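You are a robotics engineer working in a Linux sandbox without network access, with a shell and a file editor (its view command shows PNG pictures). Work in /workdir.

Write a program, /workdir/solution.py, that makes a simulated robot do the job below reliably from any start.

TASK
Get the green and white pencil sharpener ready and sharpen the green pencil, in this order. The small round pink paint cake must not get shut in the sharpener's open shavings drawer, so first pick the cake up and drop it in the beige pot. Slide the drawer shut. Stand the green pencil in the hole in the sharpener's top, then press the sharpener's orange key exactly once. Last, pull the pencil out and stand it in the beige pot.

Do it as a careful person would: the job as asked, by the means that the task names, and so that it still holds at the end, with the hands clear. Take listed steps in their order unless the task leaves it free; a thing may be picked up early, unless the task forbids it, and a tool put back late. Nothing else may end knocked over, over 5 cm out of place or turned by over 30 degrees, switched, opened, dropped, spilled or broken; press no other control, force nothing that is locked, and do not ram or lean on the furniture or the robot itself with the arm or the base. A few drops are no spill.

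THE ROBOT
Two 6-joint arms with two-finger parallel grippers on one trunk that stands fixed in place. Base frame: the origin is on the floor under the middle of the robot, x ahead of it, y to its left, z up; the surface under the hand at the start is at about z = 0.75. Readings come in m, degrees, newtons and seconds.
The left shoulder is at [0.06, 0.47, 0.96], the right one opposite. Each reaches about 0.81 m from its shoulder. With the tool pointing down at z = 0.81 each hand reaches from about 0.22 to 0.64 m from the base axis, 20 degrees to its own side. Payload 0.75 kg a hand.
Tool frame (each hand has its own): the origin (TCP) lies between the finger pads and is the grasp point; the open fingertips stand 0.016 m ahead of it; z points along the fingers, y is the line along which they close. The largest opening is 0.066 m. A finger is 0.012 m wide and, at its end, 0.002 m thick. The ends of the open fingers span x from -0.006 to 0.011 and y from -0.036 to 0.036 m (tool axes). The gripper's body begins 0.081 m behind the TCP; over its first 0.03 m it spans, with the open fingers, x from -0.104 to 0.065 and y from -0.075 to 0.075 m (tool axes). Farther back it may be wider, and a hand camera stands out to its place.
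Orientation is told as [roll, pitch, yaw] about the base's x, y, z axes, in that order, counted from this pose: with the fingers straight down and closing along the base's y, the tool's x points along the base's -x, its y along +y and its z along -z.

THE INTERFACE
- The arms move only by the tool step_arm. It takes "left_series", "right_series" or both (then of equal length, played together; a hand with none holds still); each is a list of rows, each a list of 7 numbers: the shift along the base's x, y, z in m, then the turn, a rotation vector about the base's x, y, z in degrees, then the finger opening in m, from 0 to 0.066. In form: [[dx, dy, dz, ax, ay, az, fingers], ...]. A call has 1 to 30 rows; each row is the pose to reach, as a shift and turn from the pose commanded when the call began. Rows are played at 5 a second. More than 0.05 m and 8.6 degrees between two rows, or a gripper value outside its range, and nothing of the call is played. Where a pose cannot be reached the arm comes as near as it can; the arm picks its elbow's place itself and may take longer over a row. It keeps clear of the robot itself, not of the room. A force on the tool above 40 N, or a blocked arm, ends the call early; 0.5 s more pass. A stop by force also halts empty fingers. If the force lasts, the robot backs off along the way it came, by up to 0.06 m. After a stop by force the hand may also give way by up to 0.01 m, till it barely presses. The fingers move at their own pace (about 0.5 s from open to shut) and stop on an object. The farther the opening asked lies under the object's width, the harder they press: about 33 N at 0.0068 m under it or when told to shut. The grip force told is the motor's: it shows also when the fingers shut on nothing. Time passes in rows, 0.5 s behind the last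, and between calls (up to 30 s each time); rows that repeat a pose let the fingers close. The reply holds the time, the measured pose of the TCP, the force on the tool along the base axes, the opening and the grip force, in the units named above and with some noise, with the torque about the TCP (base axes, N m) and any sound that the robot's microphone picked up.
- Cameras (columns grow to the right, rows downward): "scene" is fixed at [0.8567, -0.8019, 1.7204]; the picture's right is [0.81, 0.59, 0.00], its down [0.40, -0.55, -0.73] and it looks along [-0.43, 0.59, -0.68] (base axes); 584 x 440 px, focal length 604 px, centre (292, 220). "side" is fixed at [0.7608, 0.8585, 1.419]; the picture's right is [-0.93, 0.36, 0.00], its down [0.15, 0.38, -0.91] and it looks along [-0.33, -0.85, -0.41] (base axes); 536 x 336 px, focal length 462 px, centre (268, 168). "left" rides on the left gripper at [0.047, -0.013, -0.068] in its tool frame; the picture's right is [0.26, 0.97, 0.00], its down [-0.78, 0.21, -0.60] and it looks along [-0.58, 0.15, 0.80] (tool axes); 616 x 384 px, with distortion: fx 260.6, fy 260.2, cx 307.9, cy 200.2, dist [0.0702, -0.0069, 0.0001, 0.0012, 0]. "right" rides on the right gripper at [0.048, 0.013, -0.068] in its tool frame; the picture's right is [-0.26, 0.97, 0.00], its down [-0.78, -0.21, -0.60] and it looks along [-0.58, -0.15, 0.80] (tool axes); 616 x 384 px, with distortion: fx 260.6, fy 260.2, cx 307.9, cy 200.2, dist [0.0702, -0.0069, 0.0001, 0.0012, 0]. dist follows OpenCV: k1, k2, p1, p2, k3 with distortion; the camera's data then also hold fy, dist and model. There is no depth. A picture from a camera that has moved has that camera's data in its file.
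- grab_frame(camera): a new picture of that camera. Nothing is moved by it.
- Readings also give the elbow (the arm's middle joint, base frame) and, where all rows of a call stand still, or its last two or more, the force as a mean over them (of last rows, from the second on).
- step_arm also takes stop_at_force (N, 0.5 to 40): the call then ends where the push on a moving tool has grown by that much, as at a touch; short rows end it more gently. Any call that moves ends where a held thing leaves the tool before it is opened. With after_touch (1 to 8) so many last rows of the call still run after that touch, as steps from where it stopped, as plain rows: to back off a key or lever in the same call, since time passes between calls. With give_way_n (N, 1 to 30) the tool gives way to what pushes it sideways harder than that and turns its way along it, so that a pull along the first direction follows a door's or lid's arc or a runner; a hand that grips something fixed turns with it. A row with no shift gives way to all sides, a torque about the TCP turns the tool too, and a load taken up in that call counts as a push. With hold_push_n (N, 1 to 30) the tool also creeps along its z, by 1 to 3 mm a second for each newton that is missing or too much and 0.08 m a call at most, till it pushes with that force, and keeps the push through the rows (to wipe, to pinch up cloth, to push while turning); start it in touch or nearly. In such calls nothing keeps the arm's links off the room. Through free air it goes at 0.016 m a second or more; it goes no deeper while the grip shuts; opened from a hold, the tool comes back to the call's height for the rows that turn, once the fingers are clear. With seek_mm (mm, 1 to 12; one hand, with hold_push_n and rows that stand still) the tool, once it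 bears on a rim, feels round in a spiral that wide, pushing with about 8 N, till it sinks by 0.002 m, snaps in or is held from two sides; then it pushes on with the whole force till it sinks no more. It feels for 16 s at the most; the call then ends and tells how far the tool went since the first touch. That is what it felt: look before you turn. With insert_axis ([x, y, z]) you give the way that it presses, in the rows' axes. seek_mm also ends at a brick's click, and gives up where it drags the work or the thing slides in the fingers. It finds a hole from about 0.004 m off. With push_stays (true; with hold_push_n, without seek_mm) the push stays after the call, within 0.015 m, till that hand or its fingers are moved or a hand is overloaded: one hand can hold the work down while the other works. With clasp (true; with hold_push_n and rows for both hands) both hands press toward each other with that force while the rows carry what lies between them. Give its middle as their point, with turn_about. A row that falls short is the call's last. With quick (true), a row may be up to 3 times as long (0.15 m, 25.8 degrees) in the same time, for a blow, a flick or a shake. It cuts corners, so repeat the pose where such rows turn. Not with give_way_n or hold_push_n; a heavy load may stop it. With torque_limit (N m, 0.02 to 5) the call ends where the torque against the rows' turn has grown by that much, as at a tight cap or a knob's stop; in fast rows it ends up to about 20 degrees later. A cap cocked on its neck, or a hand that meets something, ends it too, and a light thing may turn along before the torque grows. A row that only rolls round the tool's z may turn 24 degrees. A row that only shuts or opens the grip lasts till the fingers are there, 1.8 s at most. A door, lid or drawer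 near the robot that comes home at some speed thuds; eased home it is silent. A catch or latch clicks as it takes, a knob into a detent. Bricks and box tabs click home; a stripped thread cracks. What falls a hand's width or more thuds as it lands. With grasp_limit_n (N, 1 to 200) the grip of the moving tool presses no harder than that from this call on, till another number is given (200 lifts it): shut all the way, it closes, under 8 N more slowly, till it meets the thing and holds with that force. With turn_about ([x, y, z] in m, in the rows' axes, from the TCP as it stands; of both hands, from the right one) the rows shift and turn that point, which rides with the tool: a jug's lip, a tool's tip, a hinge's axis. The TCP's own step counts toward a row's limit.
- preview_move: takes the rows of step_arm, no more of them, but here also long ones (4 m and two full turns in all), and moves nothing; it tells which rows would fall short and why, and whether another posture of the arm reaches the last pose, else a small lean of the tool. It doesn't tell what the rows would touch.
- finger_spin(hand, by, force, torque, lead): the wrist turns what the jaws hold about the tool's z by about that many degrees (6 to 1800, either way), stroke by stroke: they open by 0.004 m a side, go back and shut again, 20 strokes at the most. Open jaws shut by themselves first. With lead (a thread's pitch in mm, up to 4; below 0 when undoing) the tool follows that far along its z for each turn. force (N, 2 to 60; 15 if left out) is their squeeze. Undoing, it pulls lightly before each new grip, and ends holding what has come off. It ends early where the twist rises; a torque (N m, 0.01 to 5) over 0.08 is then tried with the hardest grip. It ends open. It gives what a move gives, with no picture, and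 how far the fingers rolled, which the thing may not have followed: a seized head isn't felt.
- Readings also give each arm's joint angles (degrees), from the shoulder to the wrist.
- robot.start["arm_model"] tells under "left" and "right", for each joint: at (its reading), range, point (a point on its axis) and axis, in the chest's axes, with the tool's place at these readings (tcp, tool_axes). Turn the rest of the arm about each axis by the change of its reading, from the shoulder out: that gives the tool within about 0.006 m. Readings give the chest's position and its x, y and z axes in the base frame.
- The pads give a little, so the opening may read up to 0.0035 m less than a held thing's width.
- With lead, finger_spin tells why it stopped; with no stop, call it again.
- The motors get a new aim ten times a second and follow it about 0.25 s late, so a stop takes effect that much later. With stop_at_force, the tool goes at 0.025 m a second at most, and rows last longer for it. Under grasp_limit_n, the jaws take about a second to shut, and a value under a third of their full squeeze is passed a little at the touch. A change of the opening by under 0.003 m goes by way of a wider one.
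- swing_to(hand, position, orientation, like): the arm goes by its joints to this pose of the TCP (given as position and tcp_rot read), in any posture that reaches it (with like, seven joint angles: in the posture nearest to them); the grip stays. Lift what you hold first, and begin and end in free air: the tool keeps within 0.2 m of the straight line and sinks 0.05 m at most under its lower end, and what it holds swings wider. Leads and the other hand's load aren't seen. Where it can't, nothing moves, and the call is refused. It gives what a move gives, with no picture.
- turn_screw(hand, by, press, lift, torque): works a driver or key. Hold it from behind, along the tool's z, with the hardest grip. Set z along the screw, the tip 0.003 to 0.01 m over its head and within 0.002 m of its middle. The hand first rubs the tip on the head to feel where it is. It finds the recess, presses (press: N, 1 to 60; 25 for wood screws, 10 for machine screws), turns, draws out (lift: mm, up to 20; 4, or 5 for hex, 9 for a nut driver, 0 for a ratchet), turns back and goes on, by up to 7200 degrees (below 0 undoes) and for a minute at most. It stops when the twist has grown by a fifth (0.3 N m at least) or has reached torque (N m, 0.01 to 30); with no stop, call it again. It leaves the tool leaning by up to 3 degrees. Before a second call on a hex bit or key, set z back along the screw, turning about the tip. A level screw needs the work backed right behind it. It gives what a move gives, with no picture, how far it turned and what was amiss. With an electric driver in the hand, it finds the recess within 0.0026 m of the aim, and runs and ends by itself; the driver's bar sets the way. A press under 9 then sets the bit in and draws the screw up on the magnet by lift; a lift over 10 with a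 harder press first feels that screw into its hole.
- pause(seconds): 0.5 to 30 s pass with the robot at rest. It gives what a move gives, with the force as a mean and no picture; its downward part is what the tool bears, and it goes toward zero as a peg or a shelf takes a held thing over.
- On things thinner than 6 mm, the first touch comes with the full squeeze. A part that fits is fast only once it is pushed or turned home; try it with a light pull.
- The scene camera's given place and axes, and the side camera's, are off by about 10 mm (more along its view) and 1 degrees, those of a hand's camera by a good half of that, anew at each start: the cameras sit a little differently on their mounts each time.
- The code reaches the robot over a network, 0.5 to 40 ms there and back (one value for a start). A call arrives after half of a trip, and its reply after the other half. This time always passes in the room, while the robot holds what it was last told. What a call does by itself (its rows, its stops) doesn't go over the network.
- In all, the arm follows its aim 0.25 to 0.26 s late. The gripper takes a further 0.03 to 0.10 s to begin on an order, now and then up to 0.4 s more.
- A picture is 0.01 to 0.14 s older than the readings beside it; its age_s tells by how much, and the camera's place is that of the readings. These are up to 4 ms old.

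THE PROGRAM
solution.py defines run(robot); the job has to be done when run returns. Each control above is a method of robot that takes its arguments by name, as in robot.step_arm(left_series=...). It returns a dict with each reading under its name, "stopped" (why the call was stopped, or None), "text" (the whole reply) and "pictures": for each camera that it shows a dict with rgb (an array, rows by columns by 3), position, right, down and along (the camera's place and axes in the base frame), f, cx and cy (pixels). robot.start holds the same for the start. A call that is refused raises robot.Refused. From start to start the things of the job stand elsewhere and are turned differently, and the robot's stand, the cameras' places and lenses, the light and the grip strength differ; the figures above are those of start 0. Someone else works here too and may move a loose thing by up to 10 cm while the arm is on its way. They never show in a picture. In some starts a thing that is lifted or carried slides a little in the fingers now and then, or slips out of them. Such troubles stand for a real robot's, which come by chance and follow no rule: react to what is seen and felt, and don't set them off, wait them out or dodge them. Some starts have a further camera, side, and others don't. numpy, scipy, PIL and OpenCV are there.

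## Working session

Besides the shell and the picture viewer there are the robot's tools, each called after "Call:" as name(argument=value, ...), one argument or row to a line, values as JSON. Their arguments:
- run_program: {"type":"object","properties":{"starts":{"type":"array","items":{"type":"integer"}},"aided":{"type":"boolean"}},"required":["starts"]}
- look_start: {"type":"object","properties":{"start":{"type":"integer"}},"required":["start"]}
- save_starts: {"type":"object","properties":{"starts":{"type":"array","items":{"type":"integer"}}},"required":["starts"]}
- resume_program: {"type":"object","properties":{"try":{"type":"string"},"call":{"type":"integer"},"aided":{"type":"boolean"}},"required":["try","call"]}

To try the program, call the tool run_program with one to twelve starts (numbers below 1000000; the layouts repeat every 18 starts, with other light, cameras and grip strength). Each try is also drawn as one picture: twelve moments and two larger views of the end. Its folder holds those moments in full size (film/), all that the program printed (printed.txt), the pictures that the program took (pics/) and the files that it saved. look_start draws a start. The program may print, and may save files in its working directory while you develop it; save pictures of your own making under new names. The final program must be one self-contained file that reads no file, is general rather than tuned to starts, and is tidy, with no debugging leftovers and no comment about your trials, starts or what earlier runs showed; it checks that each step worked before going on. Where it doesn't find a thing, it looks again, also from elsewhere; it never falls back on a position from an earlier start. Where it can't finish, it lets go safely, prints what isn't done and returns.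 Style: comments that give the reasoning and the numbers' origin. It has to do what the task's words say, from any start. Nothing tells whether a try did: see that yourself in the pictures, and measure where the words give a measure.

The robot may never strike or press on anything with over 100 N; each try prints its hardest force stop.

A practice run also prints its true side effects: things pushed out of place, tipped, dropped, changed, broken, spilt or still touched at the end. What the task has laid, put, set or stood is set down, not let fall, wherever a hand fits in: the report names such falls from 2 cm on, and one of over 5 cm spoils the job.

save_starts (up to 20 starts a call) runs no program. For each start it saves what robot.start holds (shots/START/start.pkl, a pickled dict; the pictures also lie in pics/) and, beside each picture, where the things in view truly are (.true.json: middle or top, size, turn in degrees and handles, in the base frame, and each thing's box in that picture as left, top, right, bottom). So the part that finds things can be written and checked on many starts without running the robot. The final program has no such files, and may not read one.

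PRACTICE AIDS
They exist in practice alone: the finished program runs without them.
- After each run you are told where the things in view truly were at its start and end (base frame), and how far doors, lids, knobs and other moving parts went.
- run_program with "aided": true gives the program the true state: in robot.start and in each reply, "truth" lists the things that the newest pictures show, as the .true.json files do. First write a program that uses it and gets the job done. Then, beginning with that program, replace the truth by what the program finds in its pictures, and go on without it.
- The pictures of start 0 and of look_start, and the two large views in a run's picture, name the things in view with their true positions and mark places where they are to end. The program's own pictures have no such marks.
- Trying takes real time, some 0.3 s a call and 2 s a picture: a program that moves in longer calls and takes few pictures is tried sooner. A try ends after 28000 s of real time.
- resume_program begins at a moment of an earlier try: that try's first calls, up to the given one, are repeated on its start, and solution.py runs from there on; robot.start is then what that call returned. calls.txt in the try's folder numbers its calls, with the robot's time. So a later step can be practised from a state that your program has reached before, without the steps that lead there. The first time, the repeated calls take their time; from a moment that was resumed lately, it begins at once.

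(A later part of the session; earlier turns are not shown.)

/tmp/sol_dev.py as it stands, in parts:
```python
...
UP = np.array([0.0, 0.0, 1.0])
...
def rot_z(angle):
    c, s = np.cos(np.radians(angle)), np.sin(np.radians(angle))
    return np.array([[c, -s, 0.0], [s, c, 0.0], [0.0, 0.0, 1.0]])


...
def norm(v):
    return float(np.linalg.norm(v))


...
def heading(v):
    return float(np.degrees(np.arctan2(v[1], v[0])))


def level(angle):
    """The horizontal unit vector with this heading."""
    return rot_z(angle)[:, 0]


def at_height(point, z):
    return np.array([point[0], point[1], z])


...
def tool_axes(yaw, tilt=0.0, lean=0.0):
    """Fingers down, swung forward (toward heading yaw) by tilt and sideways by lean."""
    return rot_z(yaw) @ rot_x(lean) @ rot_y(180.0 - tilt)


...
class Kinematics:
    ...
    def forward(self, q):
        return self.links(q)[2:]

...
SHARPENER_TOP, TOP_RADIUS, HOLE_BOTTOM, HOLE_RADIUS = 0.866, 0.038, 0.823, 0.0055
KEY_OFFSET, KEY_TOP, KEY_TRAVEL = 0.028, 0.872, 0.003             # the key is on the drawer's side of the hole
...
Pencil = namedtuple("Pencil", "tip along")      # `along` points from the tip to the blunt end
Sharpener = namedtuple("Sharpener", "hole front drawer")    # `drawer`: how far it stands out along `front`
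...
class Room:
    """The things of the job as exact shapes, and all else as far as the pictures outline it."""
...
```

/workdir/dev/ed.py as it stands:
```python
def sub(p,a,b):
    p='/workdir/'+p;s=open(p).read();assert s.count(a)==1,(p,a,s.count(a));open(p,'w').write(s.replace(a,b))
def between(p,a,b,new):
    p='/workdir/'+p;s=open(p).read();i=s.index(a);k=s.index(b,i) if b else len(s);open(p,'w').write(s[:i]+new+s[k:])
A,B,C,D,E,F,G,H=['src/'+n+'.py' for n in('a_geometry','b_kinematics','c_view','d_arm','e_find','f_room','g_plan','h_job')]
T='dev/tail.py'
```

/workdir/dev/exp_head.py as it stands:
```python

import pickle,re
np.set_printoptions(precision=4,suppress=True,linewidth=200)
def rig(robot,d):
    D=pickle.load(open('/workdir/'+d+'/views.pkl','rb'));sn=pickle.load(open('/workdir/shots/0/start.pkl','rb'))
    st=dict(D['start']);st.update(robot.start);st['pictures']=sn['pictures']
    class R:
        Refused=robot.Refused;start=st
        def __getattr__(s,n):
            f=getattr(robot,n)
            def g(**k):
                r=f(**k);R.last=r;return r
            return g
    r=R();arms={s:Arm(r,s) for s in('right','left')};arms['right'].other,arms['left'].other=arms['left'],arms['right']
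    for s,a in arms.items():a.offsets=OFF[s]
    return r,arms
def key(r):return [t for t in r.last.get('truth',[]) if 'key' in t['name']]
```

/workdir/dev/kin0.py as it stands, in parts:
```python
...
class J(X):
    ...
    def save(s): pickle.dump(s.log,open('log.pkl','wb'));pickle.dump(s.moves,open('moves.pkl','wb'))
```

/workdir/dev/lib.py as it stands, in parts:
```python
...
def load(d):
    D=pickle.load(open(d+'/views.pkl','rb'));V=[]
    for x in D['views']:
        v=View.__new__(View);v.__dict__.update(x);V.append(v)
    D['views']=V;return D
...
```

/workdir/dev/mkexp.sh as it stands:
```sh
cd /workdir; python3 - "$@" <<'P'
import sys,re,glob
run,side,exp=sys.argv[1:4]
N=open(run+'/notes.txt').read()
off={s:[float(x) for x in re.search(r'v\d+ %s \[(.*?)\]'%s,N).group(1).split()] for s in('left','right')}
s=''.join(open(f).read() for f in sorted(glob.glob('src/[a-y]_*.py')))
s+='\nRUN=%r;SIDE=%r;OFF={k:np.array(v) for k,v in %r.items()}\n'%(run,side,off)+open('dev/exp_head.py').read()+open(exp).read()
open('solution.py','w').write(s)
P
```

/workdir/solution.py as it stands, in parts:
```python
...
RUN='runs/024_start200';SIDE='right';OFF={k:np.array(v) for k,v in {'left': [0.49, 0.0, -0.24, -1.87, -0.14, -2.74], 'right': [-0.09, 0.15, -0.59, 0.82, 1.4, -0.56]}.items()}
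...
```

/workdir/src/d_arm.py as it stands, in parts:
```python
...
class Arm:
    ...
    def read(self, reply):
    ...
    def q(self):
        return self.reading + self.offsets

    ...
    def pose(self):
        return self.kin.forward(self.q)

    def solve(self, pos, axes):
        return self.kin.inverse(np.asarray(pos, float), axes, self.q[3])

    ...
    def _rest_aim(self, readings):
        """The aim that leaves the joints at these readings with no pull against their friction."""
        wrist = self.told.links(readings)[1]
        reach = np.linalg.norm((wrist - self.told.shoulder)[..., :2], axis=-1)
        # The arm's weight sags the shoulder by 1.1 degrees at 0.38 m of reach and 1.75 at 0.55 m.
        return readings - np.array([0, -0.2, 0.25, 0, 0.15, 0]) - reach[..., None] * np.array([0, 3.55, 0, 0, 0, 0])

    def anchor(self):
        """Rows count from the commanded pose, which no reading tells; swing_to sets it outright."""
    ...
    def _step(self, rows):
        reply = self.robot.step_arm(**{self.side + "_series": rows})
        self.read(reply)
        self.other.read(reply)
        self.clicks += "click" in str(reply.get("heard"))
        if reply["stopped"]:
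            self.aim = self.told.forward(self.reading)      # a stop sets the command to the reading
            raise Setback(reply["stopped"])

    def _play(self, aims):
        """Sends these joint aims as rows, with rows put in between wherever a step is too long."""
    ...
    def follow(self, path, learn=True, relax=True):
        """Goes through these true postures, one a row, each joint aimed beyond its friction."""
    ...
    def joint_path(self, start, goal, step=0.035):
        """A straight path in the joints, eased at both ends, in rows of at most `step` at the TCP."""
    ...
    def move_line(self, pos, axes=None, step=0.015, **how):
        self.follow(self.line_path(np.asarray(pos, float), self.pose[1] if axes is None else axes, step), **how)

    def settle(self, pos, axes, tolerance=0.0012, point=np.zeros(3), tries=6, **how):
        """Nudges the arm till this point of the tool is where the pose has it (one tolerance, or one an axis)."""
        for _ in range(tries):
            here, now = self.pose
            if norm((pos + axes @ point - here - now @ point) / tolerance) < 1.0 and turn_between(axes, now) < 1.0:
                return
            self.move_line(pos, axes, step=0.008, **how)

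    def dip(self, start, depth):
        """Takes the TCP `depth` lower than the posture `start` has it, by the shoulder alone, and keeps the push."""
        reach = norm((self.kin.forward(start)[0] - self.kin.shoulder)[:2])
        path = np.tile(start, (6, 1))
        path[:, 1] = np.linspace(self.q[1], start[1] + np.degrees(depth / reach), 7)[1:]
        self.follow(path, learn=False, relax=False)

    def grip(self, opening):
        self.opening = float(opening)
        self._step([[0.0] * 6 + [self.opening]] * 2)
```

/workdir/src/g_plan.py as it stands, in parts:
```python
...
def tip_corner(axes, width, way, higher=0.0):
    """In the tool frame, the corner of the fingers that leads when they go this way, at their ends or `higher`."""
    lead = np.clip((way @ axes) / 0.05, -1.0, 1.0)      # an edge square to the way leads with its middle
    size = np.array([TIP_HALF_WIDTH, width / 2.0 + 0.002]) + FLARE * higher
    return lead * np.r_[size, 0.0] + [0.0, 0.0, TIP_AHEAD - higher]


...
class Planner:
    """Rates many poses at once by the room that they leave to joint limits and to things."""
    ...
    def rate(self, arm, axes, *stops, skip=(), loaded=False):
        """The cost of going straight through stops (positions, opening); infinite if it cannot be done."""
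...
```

Call:
resume_program(
  try="runs/024_start200",
  call=184,
  aided=true,
)

```text
start 200: the program ran to its end; ended at 653 s after 156 calls; force stops 0; side effects: none; picture: runs/027_start200/film.png
truly, at the start (base frame, m): rose paint cake middle [0.514, 0.015, 0.756], turned 35.0 degrees; brush pot middle [0.306, -0.232, 0.8], turned -80.0 degrees; shavings drawer middle [0.54, -0.072, 0.772], slid to 0.054 (shut 0.0, open 0.055); coloured pencil middle [0.417, 0.001, 0.753], turned 161.0 degrees; sharpener hole top [0.614, -0.07, 0.823], turned -89.0 degrees; sharpener key middle [0.586, -0.071, 0.867], slid to -0.0 (shut 0.0, open 0.003); eraser middle [0.3, 0.0, 0.756], turned -90.0 degrees; ink pad middle [0.449, -0.315, 0.756], turned -90.0 degrees; electric pencil sharpener middle [0.614, -0.07, 0.808], turned -89.0 degrees
truly, at the end (base frame, m): brush pot middle [0.306, -0.232, 0.8], turned -80.0 degrees; shavings drawer middle [0.595, -0.071, 0.772], slid to 0.0 (shut 0.0, open 0.055); coloured pencil middle [0.613, -0.067, 0.908], turned -69.0 degrees; sharpener hole top [0.614, -0.07, 0.823], turned -89.0 degrees; sharpener key middle [0.586, -0.071, 0.867], slid to -0.0 (shut 0.0, open 0.003); electric pencil sharpener middle [0.614, -0.07, 0.808], turned -89.0 degrees; embosser lever middle [0.649, -0.19, 0.846], turned to -24.0 degrees (shut -24.0, open 1.0); card embosser middle [0.65, -0.19, 0.775], turned -90.0 degrees; electric pencil sharpener cord middle [0.761, -0.072, 0.764]; electric pencil sharpener plug middle [0.86, -0.07, 0.814], turned -90.0 degrees; ink pad lid middle [0.521, -0.315, 0.753], turned to 180.0 degrees (shut 0.0, open 180.0); ink pad middle [0.449, -0.315, 0.756], turned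 -90.0 degrees; eraser middle [0.3, 0.0, 0.756], turned -90.0 degrees; rubber stamp middle [0.45, -0.41, 0.789], turned -78.0 degrees; craft dryer cord middle [0.708, -0.402, 0.754]; dryer switch middle [0.59, -0.5, 0.805], slid to 0.0 (shut 0.0, open 0.01)
truly, parts that move: shavings drawer slides from 0 (shut) to 55 (open) mm: 54 at the start, 0 to 54 on the way, 0 at the end; sharpener key slides from 0 (shut) to 3 (open) mm: -0 at the start, -0 to 3 on the way, -0 at the end; embosser lever turns from -24 (shut) to 1 (open) degrees: -24 at the start, -24 to -24 on the way, -24 at the end; ink pad lid turns from 0 (shut) to 180 (open) degrees: 180 at the start, 180 to 180 on the way, 180 at the end; dryer switch slides from 0 (shut) to 10 (open) mm: 0 at the start, 0 to 0 on the way, 0 at the end
old 1.47 click [0.003] 13 [  0.    1.3 -10.9] | None 18
new 1.15 click [0.003] 9 [ -0.4  -0.3 -10.2] | None 13
new 1.22 click [0.003] 12 [-0.5 -0.5 -9.7] | None 11
old 1.17 click [0.003] 8 [ 2.8  2.1 -8.9] | None 20
new 1.06 click [0.003] 8 [ -0.6  -0.6 -10.7] | None 14
new 1.49 click [0.003] 13 [ -0.6  -1.  -11.1] | None 11
old 1.07 click [0.003] 6 [ 1.6  2.7 -9. ] | None 20
new 0.97 click [0.003] 7 [-0.5 -1.1 -9.9] | None 10
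new 1.45 click [0.003] 9 [ -0.8  -0.5 -10.2] | None 13
old 0.94 click [0.003] 7 [ 0.7  0.5 -9.2] | None 22
new 1.06 click [0.003] 10 [-0.3 -0.3 -9.5] | None 14
new 1.35 click [0.003] 8 [-0.3  0.  -9.6] | None 13
old 1.37 click [0.003] 10 [  0.9   0.8 -10.3] | None 22
new 0.95 click [0.003] 8 [  0.2  -0.2 -10.1] | None 12
new 1.18 click [0.003] 9 [ -1.   -1.1 -10.9] | None 13
old 1.33 click [0.003] 12 [  1.5   2.  -10. ] | None 20
new 1.28 click [0.003] 12 [-0.4 -0.5 -9.8] | None 13
new 1.19 click [0.003] 8 [ -0.6  -0.5 -10.8] | None 15
old 0.91 click [0.003] 10 [ 2.4  0.6 -9.6] | None 23
new 1.43 click [0.003] 9 [  0.2  -0.7 -10. ] | None 12
new 1.03 click [0.003] 10 [ 0.1 -0.6 -9.4] | None 12
old 1.0 click [0.003] 10 [ 2.1  2.  -9.4] | None 19
new 1.01 click [0.003] 9 [  0.1  -0.7 -10.6] | None 9
new 1.15 click [0.003] 12 [  0.2  -0.4 -10.4] | None 10
```

```bash
cd /workdir; cat > dev/exp2.py <<'E'
def run(robot):
    from collections import Counter
    r,arms=rig(robot,RUN);arm=arms[SIDE];arm.opening=0.0;arm.anchor()
    pos,axes=arm.pose;rng=np.random.default_rng(1);C=Counter();F=[]
    for i in range(120):
        p=pos+rng.uniform(-0.0015,0.0015,3)*[1,1,0]
        arm.move_line(p+0.02*UP,axes,step=0.01);arm.move_line(p,axes,step=0.01);arm.settle(p,axes)
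        arm.push[1,1]=rng.uniform(0.9,1.5)
        p0=arm.pose[0];q=arm.q;old=i%2==0
        if old:arm.move_line(p-0.019*UP,axes,step=0.003,learn=False,relax=False)
        else:arm.dip(q,0.021)
        h=r.last.get('heard');k=[t['now'] for t in key(r)]
        if not old:F.append([r.last[SIDE+'_force'][2],*k])
        if old:arm.move_line(p+0.02*UP,axes,learn=False)
        else:arm.dip(q,-0.012)
        C['old' if old else 'new',h,r.last.get('heard')]+=1
    print(C,np.min(F,0),np.max(F,0))
E
sh dev/mkexp.sh runs/021_start109 right dev/exp2.py; awk '$2>=290 && $2<=301' runs/021_start109/calls.txt;  awk '$2>=268 && $2<=278' runs/024_start205/calls.txt
```

```text
134 290.0 s step_arm
135 290.0 s grab_frame
136 290.2 s grab_frame
137 291.8 s step_arm
138 294.1 s step_arm
139 295.4 s step_arm
140 297.7 s step_arm
141 299.8 s step_arm
134 268.7 s step_arm
135 270.0 s step_arm
136 271.4 s step_arm
137 272.7 s step_arm
138 275.1 s step_arm
139 277.2 s step_arm
```

Call:
resume_program(
  try="runs/021_start109",
  call=139,
  aided=true,
)

```text
start 109: the program crashed; ended at 869 s after 358 calls; force stops 1, the hardest at 40 N; side effects: sharpener key is still touched; picture: runs/028_start109/film.png
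truly, at the start (base frame, m): rose paint cake middle [0.498, 0.012, 0.756], turned 17.0 degrees; brush pot middle [0.294, -0.282, 0.8], turned -107.0 degrees; shavings drawer middle [0.54, -0.072, 0.772], slid to 0.054 (shut 0.0, open 0.055); coloured pencil middle [0.319, -0.138, 0.753], turned -24.0 degrees; sharpener hole top [0.614, -0.07, 0.823], turned -89.0 degrees; sharpener key middle [0.586, -0.071, 0.867], slid to -0.0 (shut 0.0, open 0.003); eraser middle [0.3, 0.0, 0.756], turned -90.0 degrees; ink pad middle [0.449, -0.315, 0.756], turned -90.0 degrees; rubber stamp middle [0.45, -0.41, 0.789], turned -78.0 degrees; ink pad lid middle [0.521, -0.315, 0.753], turned to 180.0 degrees (shut 0.0, open 180.0); electric pencil sharpener middle [0.614, -0.07, 0.808], turned -89.0 degrees; embosser lever middle [0.649, -0.19, 0.846], turned to -24.0 degrees (shut -24.0, open 1.0)
truly, at the end (base frame, m): rose paint cake middle [0.29, -0.277, 0.762], turned -24.0 degrees; brush pot middle [0.294, -0.282, 0.8], turned -107.0 degrees; shavings drawer middle [0.595, -0.07, 0.772], slid to 0.0 (shut 0.0, open 0.055); coloured pencil middle [0.615, -0.067, 0.908], turned -90.0 degrees; sharpener hole top [0.615, -0.07, 0.823], turned -89.0 degrees; sharpener key middle [0.587, -0.07, 0.864], slid to 0.003 (shut 0.0, open 0.003); electric pencil sharpener middle [0.615, -0.07, 0.808], turned -89.0 degrees; embosser lever middle [0.649, -0.19, 0.846], turned to -24.0 degrees (shut -24.0, open 1.0); card embosser middle [0.65, -0.19, 0.775], turned -90.0 degrees; electric pencil sharpener cord middle [0.762, -0.072, 0.763]; electric pencil sharpener plug middle [0.86, -0.07, 0.814], turned -90.0 degrees; ink pad lid middle [0.521, -0.315, 0.753], turned to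 180.0 degrees (shut 0.0, open 180.0); ink pad middle [0.449, -0.315, 0.756], turned -90.0 degrees; eraser middle [0.3, 0.0, 0.756], turned -90.0 degrees; craft dryer cord middle [0.708, -0.402, 0.754]; rubber stamp middle [0.45, -0.41, 0.789], turned -78.0 degrees
truly, parts that move: shavings drawer slides from 0 (shut) to 55 (open) mm: 54 at the start, -0 to 54 on the way, 0 at the end; sharpener key slides from 0 (shut) to 3 (open) mm: -0 at the start, -0 to 3 on the way, 3 at the end; ink pad lid turns from 0 (shut) to 180 (open) degrees: 180 at the start, 180 to 180 on the way, 180 at the end; embosser lever turns from -24 (shut) to 1 (open) degrees: -24 at the start, -24 to -24 on the way, -24 at the end; dryer switch slides from 0 (shut) to 10 (open) mm: 0 at the start, 0 to 0 on the way, 0 at the end
Traceback (most recent call last):
  File "solution.py", line 1864, in run
    if old:arm.move_line(p-0.019*UP,axes,step=0.003,learn=False,relax=False)
           ~~~~~~~~~~~~~^^^^^^^^^^^^^^^^^^^^^^^^^^^^^^^^^^^^^^^^^^^^^^^^^^^^
  File "solution.py", line 585, in move_line
    self.follow(self.line_path(np.asarray(pos, float), self.pose[1] if axes is None else axes, step), **how)
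    ~~~~~~~~~~~^^^^^^^^^^^^^^^^^^^^^^^^^^^^^^^^^^^^^^^^^^^^^^^^^^^^^^^^^^^^^^^^^^^^^^^^^^^^^^^^^^^^^^^^^^^^^
  File "solution.py", line 558, in follow
    self._play([*aims, aims[-1], aims[-1]] + [self._rest_aim(path[-1])] * relax)
    ~~~~~~~~~~^^^^^^^^^^^^^^^^^^^^^^^^^^^^^^^^^^^^^^^^^^^^^^^^^^^^^^^^^^^^^^^^^^
  File "solution.py", line 547, in _play
    self._step(rows)
    ~~~~~~~~~~^^^^^^
  File "solution.py", line 525, in _step
    raise Setback(reply["stopped"])
<run_path>.Setback: stopped in row 9 (right hand): the force on the tool passed its limit at 40 N (the readings are from after the stop); the commanded pose is now the measured one
```

```bash
cd /workdir; cat > dev/exp2.py <<'E'
def run(robot):
    from collections import Counter
    r,arms=rig(robot,RUN);arm=arms[SIDE];arm.opening=0.0;arm.anchor()
    pos,axes=arm.pose;rng=np.random.default_rng(1);C=Counter();F=[]
    print(arm.q)
    for i in range(120):
      old=i%2==0
      try:
        p=pos+rng.uniform(-0.0015,0.0015,3)*[1,1,0]
        arm.move_line(p+0.02*UP,axes,step=0.01);arm.move_line(p,axes,step=0.01);arm.settle(p,axes)
        arm.push[1,1]=rng.uniform(0.9,1.5)
        p0=arm.pose[0];q=arm.q
        if old:arm.move_line(p-0.019*UP,axes,step=0.003,learn=False,relax=False)
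        else:arm.dip(q,0.021)
        h=r.last.get('heard');k=[t['now'] for t in key(r)]
        if not old:F.append([r.last[SIDE+'_force'][2],norm(r.last[SIDE+'_force']),*k])
        if old:arm.move_line(p+0.02*UP,axes,learn=False)
        else:arm.dip(q,-0.012)
        C['old' if old else 'new',h,r.last.get('heard')]+=1
      except Setback:C['stop',old]+=1
    print(C,np.min(F,0),np.max(F,0))
E
sh dev/mkexp.sh runs/021_start109 right dev/exp2.py
```

```text
(no output)
```

Call:
resume_program(
  try="runs/021_start109",
  call=139,
  aided=true,
)

```text
start 109: the program ran to its end; ended at 1594 s after 805 calls; force stops 0; side effects: none; picture: runs/029_start109/film.png
truly, at the start (base frame, m): rose paint cake middle [0.498, 0.012, 0.756], turned 17.0 degrees; brush pot middle [0.294, -0.282, 0.8], turned -107.0 degrees; shavings drawer middle [0.54, -0.072, 0.772], slid to 0.054 (shut 0.0, open 0.055); coloured pencil middle [0.319, -0.138, 0.753], turned -24.0 degrees; sharpener hole top [0.614, -0.07, 0.823], turned -89.0 degrees; sharpener key middle [0.586, -0.071, 0.867], slid to -0.0 (shut 0.0, open 0.003); eraser middle [0.3, 0.0, 0.756], turned -90.0 degrees; ink pad middle [0.449, -0.315, 0.756], turned -90.0 degrees; rubber stamp middle [0.45, -0.41, 0.789], turned -78.0 degrees; ink pad lid middle [0.521, -0.315, 0.753], turned to 180.0 degrees (shut 0.0, open 180.0); electric pencil sharpener middle [0.614, -0.07, 0.808], turned -89.0 degrees; embosser lever middle [0.649, -0.19, 0.846], turned to -24.0 degrees (shut -24.0, open 1.0)
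truly, at the end (base frame, m): brush pot middle [0.294, -0.282, 0.8], turned -107.0 degrees; shavings drawer middle [0.596, -0.069, 0.772], slid to 0.0 (shut 0.0, open 0.055); coloured pencil middle [0.618, -0.067, 0.908], turned -137.0 degrees; sharpener hole top [0.615, -0.069, 0.823], turned -90.0 degrees; sharpener key middle [0.587, -0.069, 0.867], slid to -0.0 (shut 0.0, open 0.003); electric pencil sharpener middle [0.615, -0.069, 0.808], turned -90.0 degrees; embosser lever middle [0.649, -0.19, 0.846], turned to -24.0 degrees (shut -24.0, open 1.0); card embosser middle [0.65, -0.19, 0.775], turned -90.0 degrees; electric pencil sharpener cord middle [0.762, -0.072, 0.763]; electric pencil sharpener plug middle [0.86, -0.07, 0.814], turned -90.0 degrees; ink pad lid middle [0.521, -0.315, 0.753], turned to 180.0 degrees (shut 0.0, open 180.0); ink pad middle [0.449, -0.315, 0.756], turned -90.0 degrees; eraser middle [0.3, 0.0, 0.756], turned -90.0 degrees; rubber stamp middle [0.45, -0.41, 0.789], turned -78.0 degrees; craft dryer cord middle [0.708, -0.402, 0.754]; craft dryer middle [0.555, -0.5, 0.776], turned 180.0 degrees
truly, parts that move: shavings drawer slides from 0 (shut) to 55 (open) mm: 54 at the start, 0 to 54 on the way, 0 at the end; sharpener key slides from 0 (shut) to 3 (open) mm: -0 at the start, -0 to 3 on the way, -0 at the end; ink pad lid turns from 0 (shut) to 180 (open) degrees: 180 at the start, 180 to 180 on the way, 180 at the end; embosser lever turns from -24 (shut) to 1 (open) degrees: -24 at the start, -24 to -24 on the way, -24 at the end
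[ 32.8026  45.0044  58.5702  21.0313  46.4651 -37.8894]
Counter({('new', 'click', None): 58, ('old', 'click', None): 53, ('old', 'click, click', None): 7, ('new', 'click, click', None): 2}) [ 4.      8.9521 -0.    ] [13.2    28.8661  0.003 ]
```

```bash
cd /workdir; cat > dev/exp3.py <<'E'
def dip(self, start, depth,n):
    reach = norm((self.kin.forward(start)[0] - self.kin.shoulder)[:2])
    path = np.tile(start, (n, 1))
    path[:, 1] = np.linspace(self.q[1], start[1] + np.degrees(depth / reach), n+1)[1:]
    self.follow(path, learn=False, relax=False)
def run(robot):
    r,arms=rig(robot,RUN);arm=arms[SIDE];arm.opening=0.0;arm.anchor()
    pos,axes=arm.pose;rng=np.random.default_rng(2);L=[]
    for i in range(180):
      try:
        p=pos+rng.uniform(-0.005,0.005,3)*[1,1,0]
        arm.move_line(p+0.02*UP,axes,step=0.02);arm.move_line(p,axes,step=0.01);arm.settle(p,axes,tries=2)
        arm.push[1,1]=rng.uniform(0.9,1.5)
        p0=arm.pose[0];q=arm.q;n=(2,6,14)[i%3]
        dip(arm,q,0.021,n)
        h=r.last.get('heard') or '';k=key(r)[0]
        L.append([n,*(p0-pos)*1e3,h.count('click'),k['now']*1e3,r.last[SIDE+'_force'][2],norm(r.last[SIDE+'_force']),*(arm.pose[0]-p0)*1e3,*k['centre'][:2]])
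        if i<3:pickle.dump(robot.grab_frame(camera='scene')['pictures'],open('p%d.pkl'%i,'wb'))
        dip(arm,q,-0.012,4)
        L[-1].append((r.last.get('heard') or '').count('click'))
      except Setback as e:print(i,e)
    np.save('L.npy',np.array(L))
E
sh dev/mkexp.sh runs/021_start109 right dev/exp3.py
```

```text
(no output)
```

Call:
resume_program(
  try="runs/021_start109",
  call=139,
  aided=true,
)

```text
start 109: the program ran to its end; ended at 2122 s after 1049 calls; force stops 1, the hardest at 40 N; side effects: none; picture: runs/030_start109/film.png
truly, at the start (base frame, m): rose paint cake middle [0.498, 0.012, 0.756], turned 17.0 degrees; brush pot middle [0.294, -0.282, 0.8], turned -107.0 degrees; shavings drawer middle [0.54, -0.072, 0.772], slid to 0.054 (shut 0.0, open 0.055); coloured pencil middle [0.319, -0.138, 0.753], turned -24.0 degrees; sharpener hole top [0.614, -0.07, 0.823], turned -89.0 degrees; sharpener key middle [0.586, -0.071, 0.867], slid to -0.0 (shut 0.0, open 0.003); eraser middle [0.3, 0.0, 0.756], turned -90.0 degrees; ink pad middle [0.449, -0.315, 0.756], turned -90.0 degrees; rubber stamp middle [0.45, -0.41, 0.789], turned -78.0 degrees; ink pad lid middle [0.521, -0.315, 0.753], turned to 180.0 degrees (shut 0.0, open 180.0); electric pencil sharpener middle [0.614, -0.07, 0.808], turned -89.0 degrees; embosser lever middle [0.649, -0.19, 0.846], turned to -24.0 degrees (shut -24.0, open 1.0)
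truly, at the end (base frame, m): brush pot middle [0.294, -0.282, 0.8], turned -107.0 degrees; shavings drawer middle [0.595, -0.067, 0.772], slid to 0.0 (shut 0.0, open 0.055); coloured pencil middle [0.615, -0.071, 0.908], turned 97.0 degrees; sharpener hole top [0.614, -0.067, 0.823], turned -92.0 degrees; sharpener key middle [0.586, -0.066, 0.867], slid to -0.0 (shut 0.0, open 0.003); electric pencil sharpener middle [0.614, -0.067, 0.808], turned -92.0 degrees; embosser lever middle [0.649, -0.19, 0.846], turned to -24.0 degrees (shut -24.0, open 1.0); card embosser middle [0.65, -0.19, 0.775], turned -90.0 degrees; electric pencil sharpener cord middle [0.761, -0.073, 0.764]; electric pencil sharpener plug middle [0.86, -0.07, 0.814], turned -90.0 degrees; ink pad lid middle [0.521, -0.315, 0.753], turned to 180.0 degrees (shut 0.0, open 180.0); ink pad middle [0.449, -0.315, 0.756], turned -90.0 degrees; eraser middle [0.3, 0.0, 0.756], turned -90.0 degrees; craft dryer cord middle [0.708, -0.402, 0.754]; rubber stamp middle [0.45, -0.41, 0.789], turned -78.0 degrees
truly, parts that move: shavings drawer slides from 0 (shut) to 55 (open) mm: 54 at the start, 0 to 54 on the way, 0 at the end; sharpener key slides from 0 (shut) to 3 (open) mm: -0 at the start, -0 to 3 on the way, -0 at the end; ink pad lid turns from 0 (shut) to 180 (open) degrees: 180 at the start, 180 to 180 on the way, 180 at the end; embosser lever turns from -24 (shut) to 1 (open) degrees: -24 at the start, -24 to -24 on the way, -24 at the end
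54 stopped in row 4 (right hand): the force on the tool passed its limit at 40 N (the readings are from after the stop); the commanded pose is now the measured one
```

```bash
cd /workdir; cat > dev/t47.py <<'E'
import numpy as np,sys,cv2
np.set_printoptions(precision=1,suppress=True,linewidth=200)
L=np.load(sys.argv[1]+'/L.npy')
k=(L[:,11:13]-L[0,11:13])*1e3
for n in np.unique(L[:,0]):
    m=L[:,0]==n;print(n,m.sum(),'clicks',np.bincount(L[m,4].astype(int)),'up',np.bincount(L[m,13].astype(int)),'not bottomed',(L[m,5]<2.5).sum(),'Fz',np.percentile(L[m,6],[0,50,100]),'F',L[m,7].max())
bad=(L[:,4]!=1)|(L[:,5]<2.5)|(L[:,13]>0)
print(np.c_[np.nonzero(bad)[0],L[bad][:,:11],k[bad],L[bad,13]])
im=np.full((500,500,3),255,np.uint8)
for l,kk in zip(L,k):
    c=(250+30*(l[1:3]-kk)).astype(int);col=(0,0,255) if l[4]>1 else (255,0,0) if l[5]<2.5 or l[4]==0 else (0,160,0)
    cv2.putText(im,'%d'%l[0],(int(c[0]),int(500-c[1])),0,0.4,col,1)
cv2.drawMarker(im,(250,250),(0,0,0));cv2.imwrite('/tmp/a.png',im)
E
python3 dev/t47.py runs/030_start109
```

```text
2.0 59 clicks [44 11  4] up [59] not bottomed 48 Fz [-0.5  4.4 12.8] F 27.967481116468104
6.0 60 clicks [44 14  2] up [60] not bottomed 46 Fz [-2.4  4.2 11.7] F 28.69285625377857
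14.0 60 clicks [43 15  2] up [60] not bottomed 45 Fz [-1.3  3.8 13.6] F 26.93714906963987
[[  0.    2.   -3.  ...   0.    0.    0. ]
 [  7.    6.   -5.  ...   0.    0.    0. ]
 [  8.   14.    2.6 ...   0.    0.    0. ]
 ...
 [176.    2.    2.3 ...  -1.    4.    0. ]
 [177.    6.   -1.7 ...  -1.    4.    0. ]
 [178.   14.    1.6 ...  -1.    4.    0. ]]
```

View /tmp/a.png

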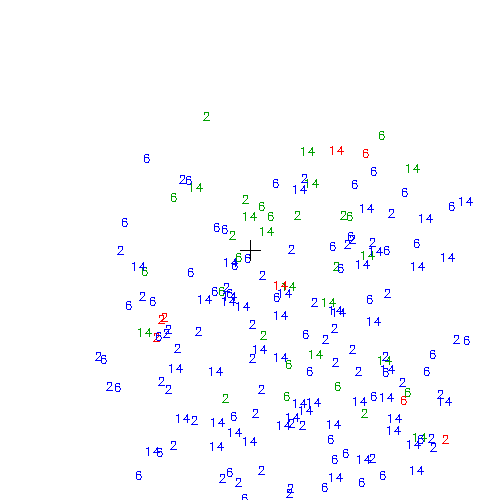

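```bash
cd /workdir; python3 - <<'E'
import numpy as np
L=np.load('runs/030_start109/L.npy')
for i,l in enumerate(L[:84]):print(i,' '.join('%.1f'%x for x in l[:11]),'%.3f %.3f'%tuple(l[11:13]))
E
```

```text
0 2.0 -3.0 -2.4 -1.3 2.0 2.9 9.1 9.7 -1.1 -0.6 -10.4 0.587 -0.070
1 6.0 0.6 1.0 -1.8 1.0 3.0 8.7 10.5 -0.6 -0.1 -8.0 0.587 -0.070
2 14.0 -2.1 2.0 1.8 1.0 3.0 2.9 20.2 -1.2 -0.5 -12.0 0.587 -0.070
3 2.0 -0.3 1.6 1.0 1.0 3.0 9.1 9.6 -0.4 -0.7 -10.9 0.587 -0.070
4 6.0 4.2 3.7 0.0 1.0 3.0 7.1 16.6 -0.4 -0.3 -9.3 0.587 -0.070
5 14.0 -0.3 1.0 0.6 1.0 3.0 5.5 22.3 -0.5 -0.4 -10.8 0.587 -0.070
6 2.0 -1.6 4.4 -1.1 1.0 3.0 8.6 27.0 -0.6 -0.2 -9.5 0.587 -0.070
7 6.0 -5.0 -3.8 1.6 0.0 0.9 9.4 13.2 -1.3 -1.1 -13.4 0.587 -0.070
8 14.0 2.6 3.2 0.5 2.0 3.0 7.6 17.5 -0.5 -0.1 -10.1 0.587 -0.070
9 2.0 -0.7 0.4 -0.0 1.0 3.0 6.1 17.3 -0.3 -0.5 -9.8 0.587 -0.070
10 6.0 3.2 1.0 -2.5 1.0 3.0 10.9 15.4 0.1 0.1 -7.2 0.587 -0.070
11 14.0 1.0 -1.3 0.2 1.0 3.0 4.4 26.9 -0.8 -1.0 -10.5 0.587 -0.070
12 2.0 -4.8 -4.6 -0.1 0.0 1.1 5.5 26.7 -0.6 -1.1 -11.7 0.587 -0.070
13 6.0 3.7 3.1 -0.3 2.0 3.0 9.6 19.2 0.5 0.1 -9.1 0.587 -0.070
14 14.0 1.7 3.2 1.4 1.0 3.0 9.1 10.1 -1.2 0.0 -10.8 0.587 -0.070
15 2.0 -3.1 -2.4 0.9 2.0 2.5 7.9 12.4 -1.4 -0.1 -12.5 0.587 -0.070
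16 6.0 -3.6 4.0 2.2 1.0 -0.0 4.4 24.8 -2.5 -0.0 -13.9 0.587 -0.069
17 14.0 0.3 1.5 -0.6 1.0 3.0 7.9 18.0 -0.5 -0.3 -9.3 0.587 -0.069
18 2.0 2.8 0.3 -2.1 1.0 3.0 11.0 11.8 -0.3 -0.4 -7.9 0.587 -0.069
19 6.0 5.1 -3.9 0.6 1.0 3.0 10.0 10.8 -0.1 -0.1 -11.3 0.587 -0.069
20 14.0 -3.8 -1.9 -0.1 1.0 3.0 10.8 11.0 -0.5 0.3 -11.7 0.587 -0.069
21 2.0 -5.2 -2.7 0.9 0.0 0.8 8.9 15.0 -1.3 -1.0 -12.4 0.587 -0.069
22 6.0 -4.5 -3.7 -1.1 0.0 1.2 6.6 25.9 -0.9 -0.9 -10.8 0.587 -0.069
23 14.0 -1.4 -4.8 -0.2 1.0 2.4 6.9 23.8 -1.1 -0.1 -11.5 0.587 -0.069
24 2.0 -0.8 -5.5 -0.6 0.0 1.0 8.0 13.2 -0.5 -1.3 -11.3 0.586 -0.068
25 6.0 0.1 -1.9 -2.7 1.0 3.0 11.7 13.0 -0.5 -0.2 -8.3 0.586 -0.068
26 14.0 4.1 4.6 1.2 1.0 3.0 4.5 26.4 -0.7 -0.6 -10.4 0.586 -0.068
27 2.0 0.4 3.1 0.9 1.0 3.0 6.6 17.4 -0.5 -0.6 -10.8 0.586 -0.068
28 6.0 -1.5 1.6 -0.3 1.0 3.0 8.0 27.9 -0.7 -0.6 -10.2 0.586 -0.068
29 14.0 2.5 -5.1 0.9 1.0 2.3 10.9 13.8 -0.1 -0.7 -12.8 0.586 -0.068
30 2.0 -3.9 -2.7 0.0 1.0 1.5 6.7 28.0 -1.3 -0.5 -11.9 0.586 -0.068
31 6.0 -0.8 3.3 0.8 1.0 3.0 9.8 11.9 -0.5 -0.7 -10.9 0.586 -0.068
32 14.0 3.2 -1.8 -0.0 1.0 3.0 4.5 23.0 -0.3 -0.0 -10.1 0.586 -0.068
33 2.0 5.4 -4.4 -0.1 2.0 1.8 6.6 25.8 -0.2 -1.2 -11.6 0.586 -0.068
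34 6.0 1.8 -2.6 0.8 1.0 3.0 6.0 28.7 -0.7 -1.3 -12.6 0.586 -0.068
35 14.0 -4.5 -4.8 0.1 0.0 0.4 10.4 11.2 -1.1 -0.5 -11.9 0.586 -0.068
36 2.0 -1.9 -2.1 0.4 1.0 2.6 7.5 25.5 -1.0 -0.1 -12.1 0.586 -0.067
37 6.0 -3.7 4.7 -1.4 1.0 3.0 10.1 10.2 0.1 0.2 -9.1 0.586 -0.067
38 14.0 0.9 -0.6 0.5 1.0 3.0 3.4 25.5 -1.2 0.0 -11.0 0.586 -0.067
39 2.0 -0.7 0.0 -1.5 1.0 3.0 12.8 13.4 0.1 0.1 -9.3 0.586 -0.067
40 6.0 4.0 -2.1 0.4 2.0 3.0 11.0 14.5 -0.9 -0.7 -11.9 0.586 -0.067
41 14.0 0.8 5.1 0.7 1.0 3.0 13.6 17.2 -0.3 0.2 -10.6 0.586 -0.067
42 2.0 5.2 -1.9 -0.9 1.0 0.8 8.7 11.1 1.3 -1.4 -10.8 0.586 -0.067
43 6.0 -2.1 1.5 -0.5 1.0 3.0 8.1 10.4 -0.5 -0.0 -9.9 0.586 -0.067
44 14.0 -0.2 1.7 -2.4 2.0 3.0 11.0 18.6 -0.3 0.0 -8.1 0.586 -0.067
45 2.0 2.0 4.0 0.7 1.0 3.0 9.4 10.6 -0.8 -0.8 -10.5 0.586 -0.067
46 6.0 -5.3 3.8 -1.5 1.0 -0.0 3.9 23.5 -2.1 1.3 -10.2 0.586 -0.067
47 14.0 2.7 2.7 0.3 1.0 3.0 6.2 13.4 -0.8 -0.1 -10.0 0.586 -0.067
48 2.0 2.7 -2.5 1.0 1.0 2.5 9.6 12.8 -1.3 -1.2 -12.8 0.586 -0.067
49 6.0 -4.6 2.2 -0.8 1.0 2.9 7.9 16.2 -0.9 -0.0 -10.9 0.586 -0.067
50 14.0 4.4 -3.3 0.6 1.0 3.0 7.7 8.6 -0.6 0.1 -12.2 0.586 -0.067
51 2.0 -4.2 -0.0 -0.1 2.0 2.2 12.7 14.7 -1.0 0.4 -11.6 0.586 -0.067
52 6.0 0.1 -2.0 -0.4 1.0 3.0 9.9 11.4 -1.1 1.1 -10.6 0.586 -0.067
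53 14.0 1.3 2.2 -1.1 1.0 3.0 6.1 12.7 -1.0 -0.2 -8.8 0.586 -0.066
54 6.0 0.7 1.1 17.3 0.0 -0.0 2.2 14.5 -0.7 0.3 -7.4 0.586 -0.066
55 14.0 5.2 -1.1 12.8 0.0 -0.0 1.9 9.6 0.3 0.3 -2.4 0.586 -0.066
56 2.0 -1.5 -3.8 12.4 0.0 -0.0 2.4 10.3 -0.2 0.3 -1.7 0.586 -0.066
57 6.0 -4.8 -3.6 10.3 0.0 -0.0 4.2 4.5 -0.7 0.1 -2.4 0.586 -0.066
58 14.0 0.6 -1.4 11.3 0.0 -0.0 4.8 6.3 -0.4 0.5 -2.3 0.586 -0.066
59 2.0 2.3 4.3 10.8 0.0 -0.0 2.9 5.7 -0.4 0.3 -3.1 0.586 -0.066
60 6.0 -2.0 4.6 10.8 0.0 -0.0 3.5 5.8 -0.9 0.3 -0.9 0.586 -0.066
61 14.0 -1.8 -2.2 11.5 0.0 -0.0 3.9 4.0 -0.3 0.3 -0.4 0.586 -0.066
62 2.0 3.4 0.4 10.3 0.0 -0.0 1.5 7.3 -0.3 0.4 -1.2 0.586 -0.066
63 6.0 -2.3 2.5 11.9 0.0 -0.0 3.6 6.0 -0.7 0.5 -0.5 0.586 -0.066
64 14.0 -1.3 -2.5 11.7 0.0 -0.0 4.8 8.9 -0.8 0.5 -1.2 0.586 -0.066
65 2.0 -2.1 -3.7 14.2 0.0 -0.0 2.5 10.5 -0.4 0.1 -1.6 0.586 -0.066
66 6.0 2.1 -2.9 10.8 0.0 -0.0 6.3 9.0 -0.8 1.0 -0.3 0.586 -0.066
67 14.0 2.9 3.8 14.5 0.0 -0.0 4.6 4.7 -0.7 0.1 -4.1 0.586 -0.066
68 2.0 -3.8 1.2 11.9 0.0 -0.0 -0.5 17.1 -0.9 -0.7 -5.7 0.586 -0.066
69 6.0 -2.2 4.7 10.3 0.0 -0.0 4.8 5.5 -1.2 0.4 -5.1 0.586 -0.066
70 14.0 -3.7 -0.1 13.2 0.0 -0.0 4.5 4.6 -1.3 -0.2 -4.5 0.586 -0.066
71 2.0 -1.1 0.3 9.8 0.0 -0.0 3.8 5.1 0.3 1.1 -1.9 0.586 -0.066
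72 6.0 3.3 -3.6 11.6 0.0 -0.0 -2.4 23.9 -1.1 0.4 -3.7 0.586 -0.066
73 14.0 -2.4 -2.7 13.2 0.0 -0.0 0.4 21.0 -1.8 0.0 -6.1 0.586 -0.066
74 2.0 -0.7 -0.8 11.1 0.0 -0.0 -0.4 19.3 -0.9 -0.0 -4.6 0.586 -0.066
75 6.0 5.6 5.3 13.2 0.0 -0.0 6.4 8.4 -0.1 0.8 -1.9 0.586 -0.066
76 14.0 0.1 -1.7 12.2 0.0 -0.0 2.9 11.1 -2.1 0.0 -6.3 0.586 -0.066
77 2.0 1.0 2.1 13.3 0.0 -0.0 3.5 5.0 -0.6 0.2 -6.3 0.586 -0.066
78 6.0 2.6 -3.9 10.4 0.0 -0.0 5.9 8.3 -0.3 0.1 -3.4 0.586 -0.066
79 14.0 2.4 -1.1 10.1 0.0 -0.0 -0.6 19.9 -1.5 0.4 -2.4 0.586 -0.066
80 2.0 -2.8 1.2 15.0 0.0 -0.0 0.9 13.6 -1.1 -0.0 -5.2 0.586 -0.066
81 6.0 1.9 3.3 11.9 0.0 -0.0 -1.8 27.1 -1.0 -0.4 -3.9 0.586 -0.066
82 14.0 3.3 -1.0 12.2 0.0 -0.0 3.7 4.3 -0.6 0.3 -1.9 0.586 -0.066
83 2.0 -1.9 2.7 10.9 0.0 -0.0 5.1 5.9 -0.8 0.2 -5.5 0.586 -0.066
```

```bash
cd /workdir; cat > /tmp/e.py <<'E'
exec(open('/workdir/dev/ed.py').read())
sub(D,'''            self.aim = self.told.forward(self.reading)      # a stop sets the command to the reading
''','''            self.aim = None     # a stop moves the commanded pose
''')
E
python3 /tmp/e.py; cat > dev/exp4.py <<'E'
def run(robot):
    r,arms=rig(robot,RUN);arm=arms[SIDE];arm.opening=0.0;arm.anchor()
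    aim=arm._rest_aim(arm.reading)
    def step(d):
        aim[1]+=d;arm._play([aim.copy()]);k=key(r)[0]['now']*1e3;c=(r.last.get('heard') or '').count('click')
        return k,c
    for i in range(10):step(0.13)
    for top in (2.2,2.0,1.8,1.6,1.4,1.1,0.8,0.4):
        o=[]
        for i in range(70):
            k,c=step(0.05);o.append('%.1f'%k+'*'*c)
            if k>2.7:break
        print('down',' '.join(x for a,x in enumerate(o) if a==0 or x!=o[a-1]));o=[]
        step(-1.5)
        for i in range(70):
            k,c=step(-0.05);o.append('%.1f'%k+'*'*c)
            if k<top:break
        print('  up',' '.join(x for a,x in enumerate(o) if a==0 or x!=o[a-1]))
        k,c=step(1.5);print('  turn',k,c)
E
sh dev/mkexp.sh runs/021_start109 right dev/exp4.py
```

```text
(no output)
```

Call:
resume_program(
  try="runs/021_start109",
  call=139,
  aided=true,
)

```text
start 109: the program ran to its end; ended at 409 s after 160 calls; force stops 0; side effects: sharpener key is still touched; picture: runs/031_start109/film.png
truly, at the start (base frame, m): rose paint cake middle [0.498, 0.012, 0.756], turned 17.0 degrees; brush pot middle [0.294, -0.282, 0.8], turned -107.0 degrees; shavings drawer middle [0.54, -0.072, 0.772], slid to 0.054 (shut 0.0, open 0.055); coloured pencil middle [0.319, -0.138, 0.753], turned -24.0 degrees; sharpener hole top [0.614, -0.07, 0.823], turned -89.0 degrees; sharpener key middle [0.586, -0.071, 0.867], slid to -0.0 (shut 0.0, open 0.003); eraser middle [0.3, 0.0, 0.756], turned -90.0 degrees; ink pad middle [0.449, -0.315, 0.756], turned -90.0 degrees; rubber stamp middle [0.45, -0.41, 0.789], turned -78.0 degrees; ink pad lid middle [0.521, -0.315, 0.753], turned to 180.0 degrees (shut 0.0, open 180.0); electric pencil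 sharpener middle [0.614, -0.07, 0.808], turned -89.0 degrees; embosser lever middle [0.649, -0.19, 0.846], turned to -24.0 degrees (shut -24.0, open 1.0)
truly, at the end (base frame, m): brush pot middle [0.294, -0.282, 0.8], turned -107.0 degrees; shavings drawer middle [0.595, -0.07, 0.772], slid to 0.0 (shut 0.0, open 0.055); coloured pencil middle [0.617, -0.073, 0.908], turned 121.0 degrees; sharpener hole top [0.615, -0.07, 0.823], turned -89.0 degrees; sharpener key middle [0.587, -0.07, 0.866], slid to 0.0006 (shut 0.0, open 0.003); electric pencil sharpener middle [0.615, -0.07, 0.808], turned -89.0 degrees; embosser lever middle [0.649, -0.19, 0.846], turned to -24.0 degrees (shut -24.0, open 1.0); card embosser middle [0.65, -0.19, 0.775], turned -90.0 degrees; electric pencil sharpener cord middle [0.761, -0.072, 0.763]; electric pencil sharpener plug middle [0.86, -0.07, 0.814], turned -90.0 degrees; ink pad lid middle [0.521, -0.315, 0.753], turned to 180.0 degrees (shut 0.0, open 180.0); ink pad middle [0.449, -0.315, 0.756], turned -90.0 degrees; eraser middle [0.3, 0.0, 0.756], turned -90.0 degrees; craft dryer cord middle [0.708, -0.402, 0.754]; rubber stamp middle [0.45, -0.41, 0.789], turned -78.0 degrees; craft dryer middle [0.555, -0.5, 0.776], turned 180.0 degrees
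truly, parts that move: shavings drawer slides from 0 (shut) to 55 (open) mm: 54 at the start, 0 to 54 on the way, 0 at the end; sharpener key slides from 0 (shut) to 3 (open) mm: -0 at the start, -0 to 3 on the way, 0.6 at the end; ink pad lid turns from 0 (shut) to 180 (open) degrees: 180 at the start, 180 to 180 on the way, 180 at the end; embosser lever turns from -24 (shut) to 1 (open) degrees: -24 at the start, -24 to -24 on the way, -24 at the end
down -0.0 0.3 0.4 0.7 1.8* 2.1 2.3 2.7 3.0
  up 2.6 2.4 2.2 1.9*
  turn 3.0 0
down 3.0
  up 2.5 2.4 2.2 2.0 1.8
  turn 1.9 1
down 1.9 2.0 2.1 2.2 2.3 1.5 3.0
  up 2.8 2.5 2.3 2.0 1.9 1.8 1.6
  turn 1.5 0
down 1.5 1.7 2.0 2.1 2.2 2.4 2.8
  up 2.6 2.4 2.2 2.0 1.9 1.6 1.4
  turn 1.3 0
down 2.2 2.4 3.0
  up 3.0 2.5 2.2 1.9 1.8 1.5 0.1
  turn 2.0 1
down 2.4 2.6 2.7 3.0
  up 2.7 2.5 2.4 2.2 1.9 1.7 1.4 1.8 1.6 1.4 1.2 1.0
  turn 0.8 0
down 0.6 0.7 0.8 1.1 1.2 1.3 1.4 1.5 2.6** 2.6 3.0
  up 2.3 2.0* 1.9 1.7 1.5 1.3 1.0 0.8 0.6
  turn 1.5 0
down 2.1* 2.2 2.3 2.4 2.5 2.8
  up 3.0 2.9 2.7 2.5 2.2 1.9 1.5 0.4 1.1 0.9 0.6 0.4 0.2
  turn 0.6 0
```

```bash
cd /workdir; cat > dev/exp5.py <<'E'
def dip(self, start, depth,n):
    reach = norm((self.kin.forward(start)[0] - self.kin.shoulder)[:2])
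    path = np.tile(start, (n, 1))
    path[:, 1] = np.linspace(self.q[1], start[1] + np.degrees(depth / reach), n+1)[1:]
    self.follow(path, learn=False, relax=False)
def run(robot):
    r,arms=rig(robot,RUN);arm=arms[SIDE];arm.opening=0.0;arm.anchor()
    pos,axes=arm.pose;rng=np.random.default_rng(2)
    K0=pos+axes@tip_corner(axes,0.0,-UP)-0.008*UP;T0=np.array(key(r)[0]['centre'])*[1,1,0]
    room=Room();P=Planner(arms,room);front=level(181.)
    yaw0=heading(axes[:,2])
    for tilt,roll,lean,width,n,depth in CONFIGS:
        K=K0+np.array(key(r)[0]['centre'])*[1,1,0]-T0
        hole=at_height(K-KEY_OFFSET*front,K[2]-0.006);room.sharpener=Sharpener(hole,front,0.);room.pencil=Pencil(at_height(hole,HOLE_BOTTOM),UP)
        A=np.array([tool_axes(y,tilt,lean)@rot_z(roll) for y in np.arange(-70,71,5)])
        ps=K+0.008*UP-(A@tip_corner(A,width,-UP)[...,None])[...,0]
        cost=P.rate(arm,A,(ps+0.03*UP,width),(ps,width),(ps-0.011*UP,width),skip=['key','top','body'])
        if not np.isfinite(cost).any():print(tilt,roll,lean,width,'not able');continue
        k=cost.argmin();axes=A[k];pos=ps[k]
        arm.move_line(arm.pose[0]+0.05*UP-0.06*arm.pose[1][:,2]*[1,1,0]);arm.grip(width)
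        arm.follow(arm.joint_path(arm.q,arm.solve(pos+0.05*UP-0.06*axes[:,2]*[1,1,0],axes)))
        arm.move_line(pos+0.02*UP,axes);arm.move_line(pos,axes);arm.settle(pos,axes);L=[];stops=0
        for i in range(N):
          try:
            p=pos+rng.uniform(-0.002,0.002,3)*[1,1,0]+np.array(key(r)[0]['centre'])*[1,1,0]-T0-(K-K0)
            arm.move_line(p,axes,step=0.01)
            if norm(arm.pose[0]-p)>0.002:arm.move_line(p,axes,step=0.01)
            p0=arm.pose[0];q=arm.q
            dip(arm,q,depth+(p0-p)[2],n)
            h=r.last.get('heard') or ''
            L.append([h.count('click'),key(r)[0]['now']*1e3,r.last[SIDE+'_force'][2],(arm.pose[0]-p)[2]*1e3])
            dip(arm,q,-0.006,2)
            L[-1].append((r.last.get('heard') or '').count('click'))
          except Setback as e:stops+=1;arm.move_line(pos+0.01*UP,axes)
        L=np.array([l for l in L if len(l)==5])
        print(tilt,roll,lean,width,n,depth,'yaw %d c%.1f'%(heading(axes[:,2]),cost[k]),'clicks',np.bincount(L[:,0].astype(int)),'up',np.bincount(L[:,4].astype(int)),'short',(L[:,1]<2.7).sum(),'Fz',np.percentile(L[:,2],[0,50,100]).round(),'dz',np.median(L[:,3]).round(1),'stops',stops)
N=70
CONFIGS=[(35,0,0,0.0,6,0.021),(35,0,0,0.002,6,0.021),(40,90,0,0.0,6,0.021),(55,0,0,0.0,6,0.021),(60,90,0,0.0,6,0.021),(40,0,15,0.0,6,0.021),(40,-90,0,0.0,6,0.021)]
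E
sh dev/mkexp.sh runs/021_start109 right dev/exp5.py
```

```text
(no output)
```

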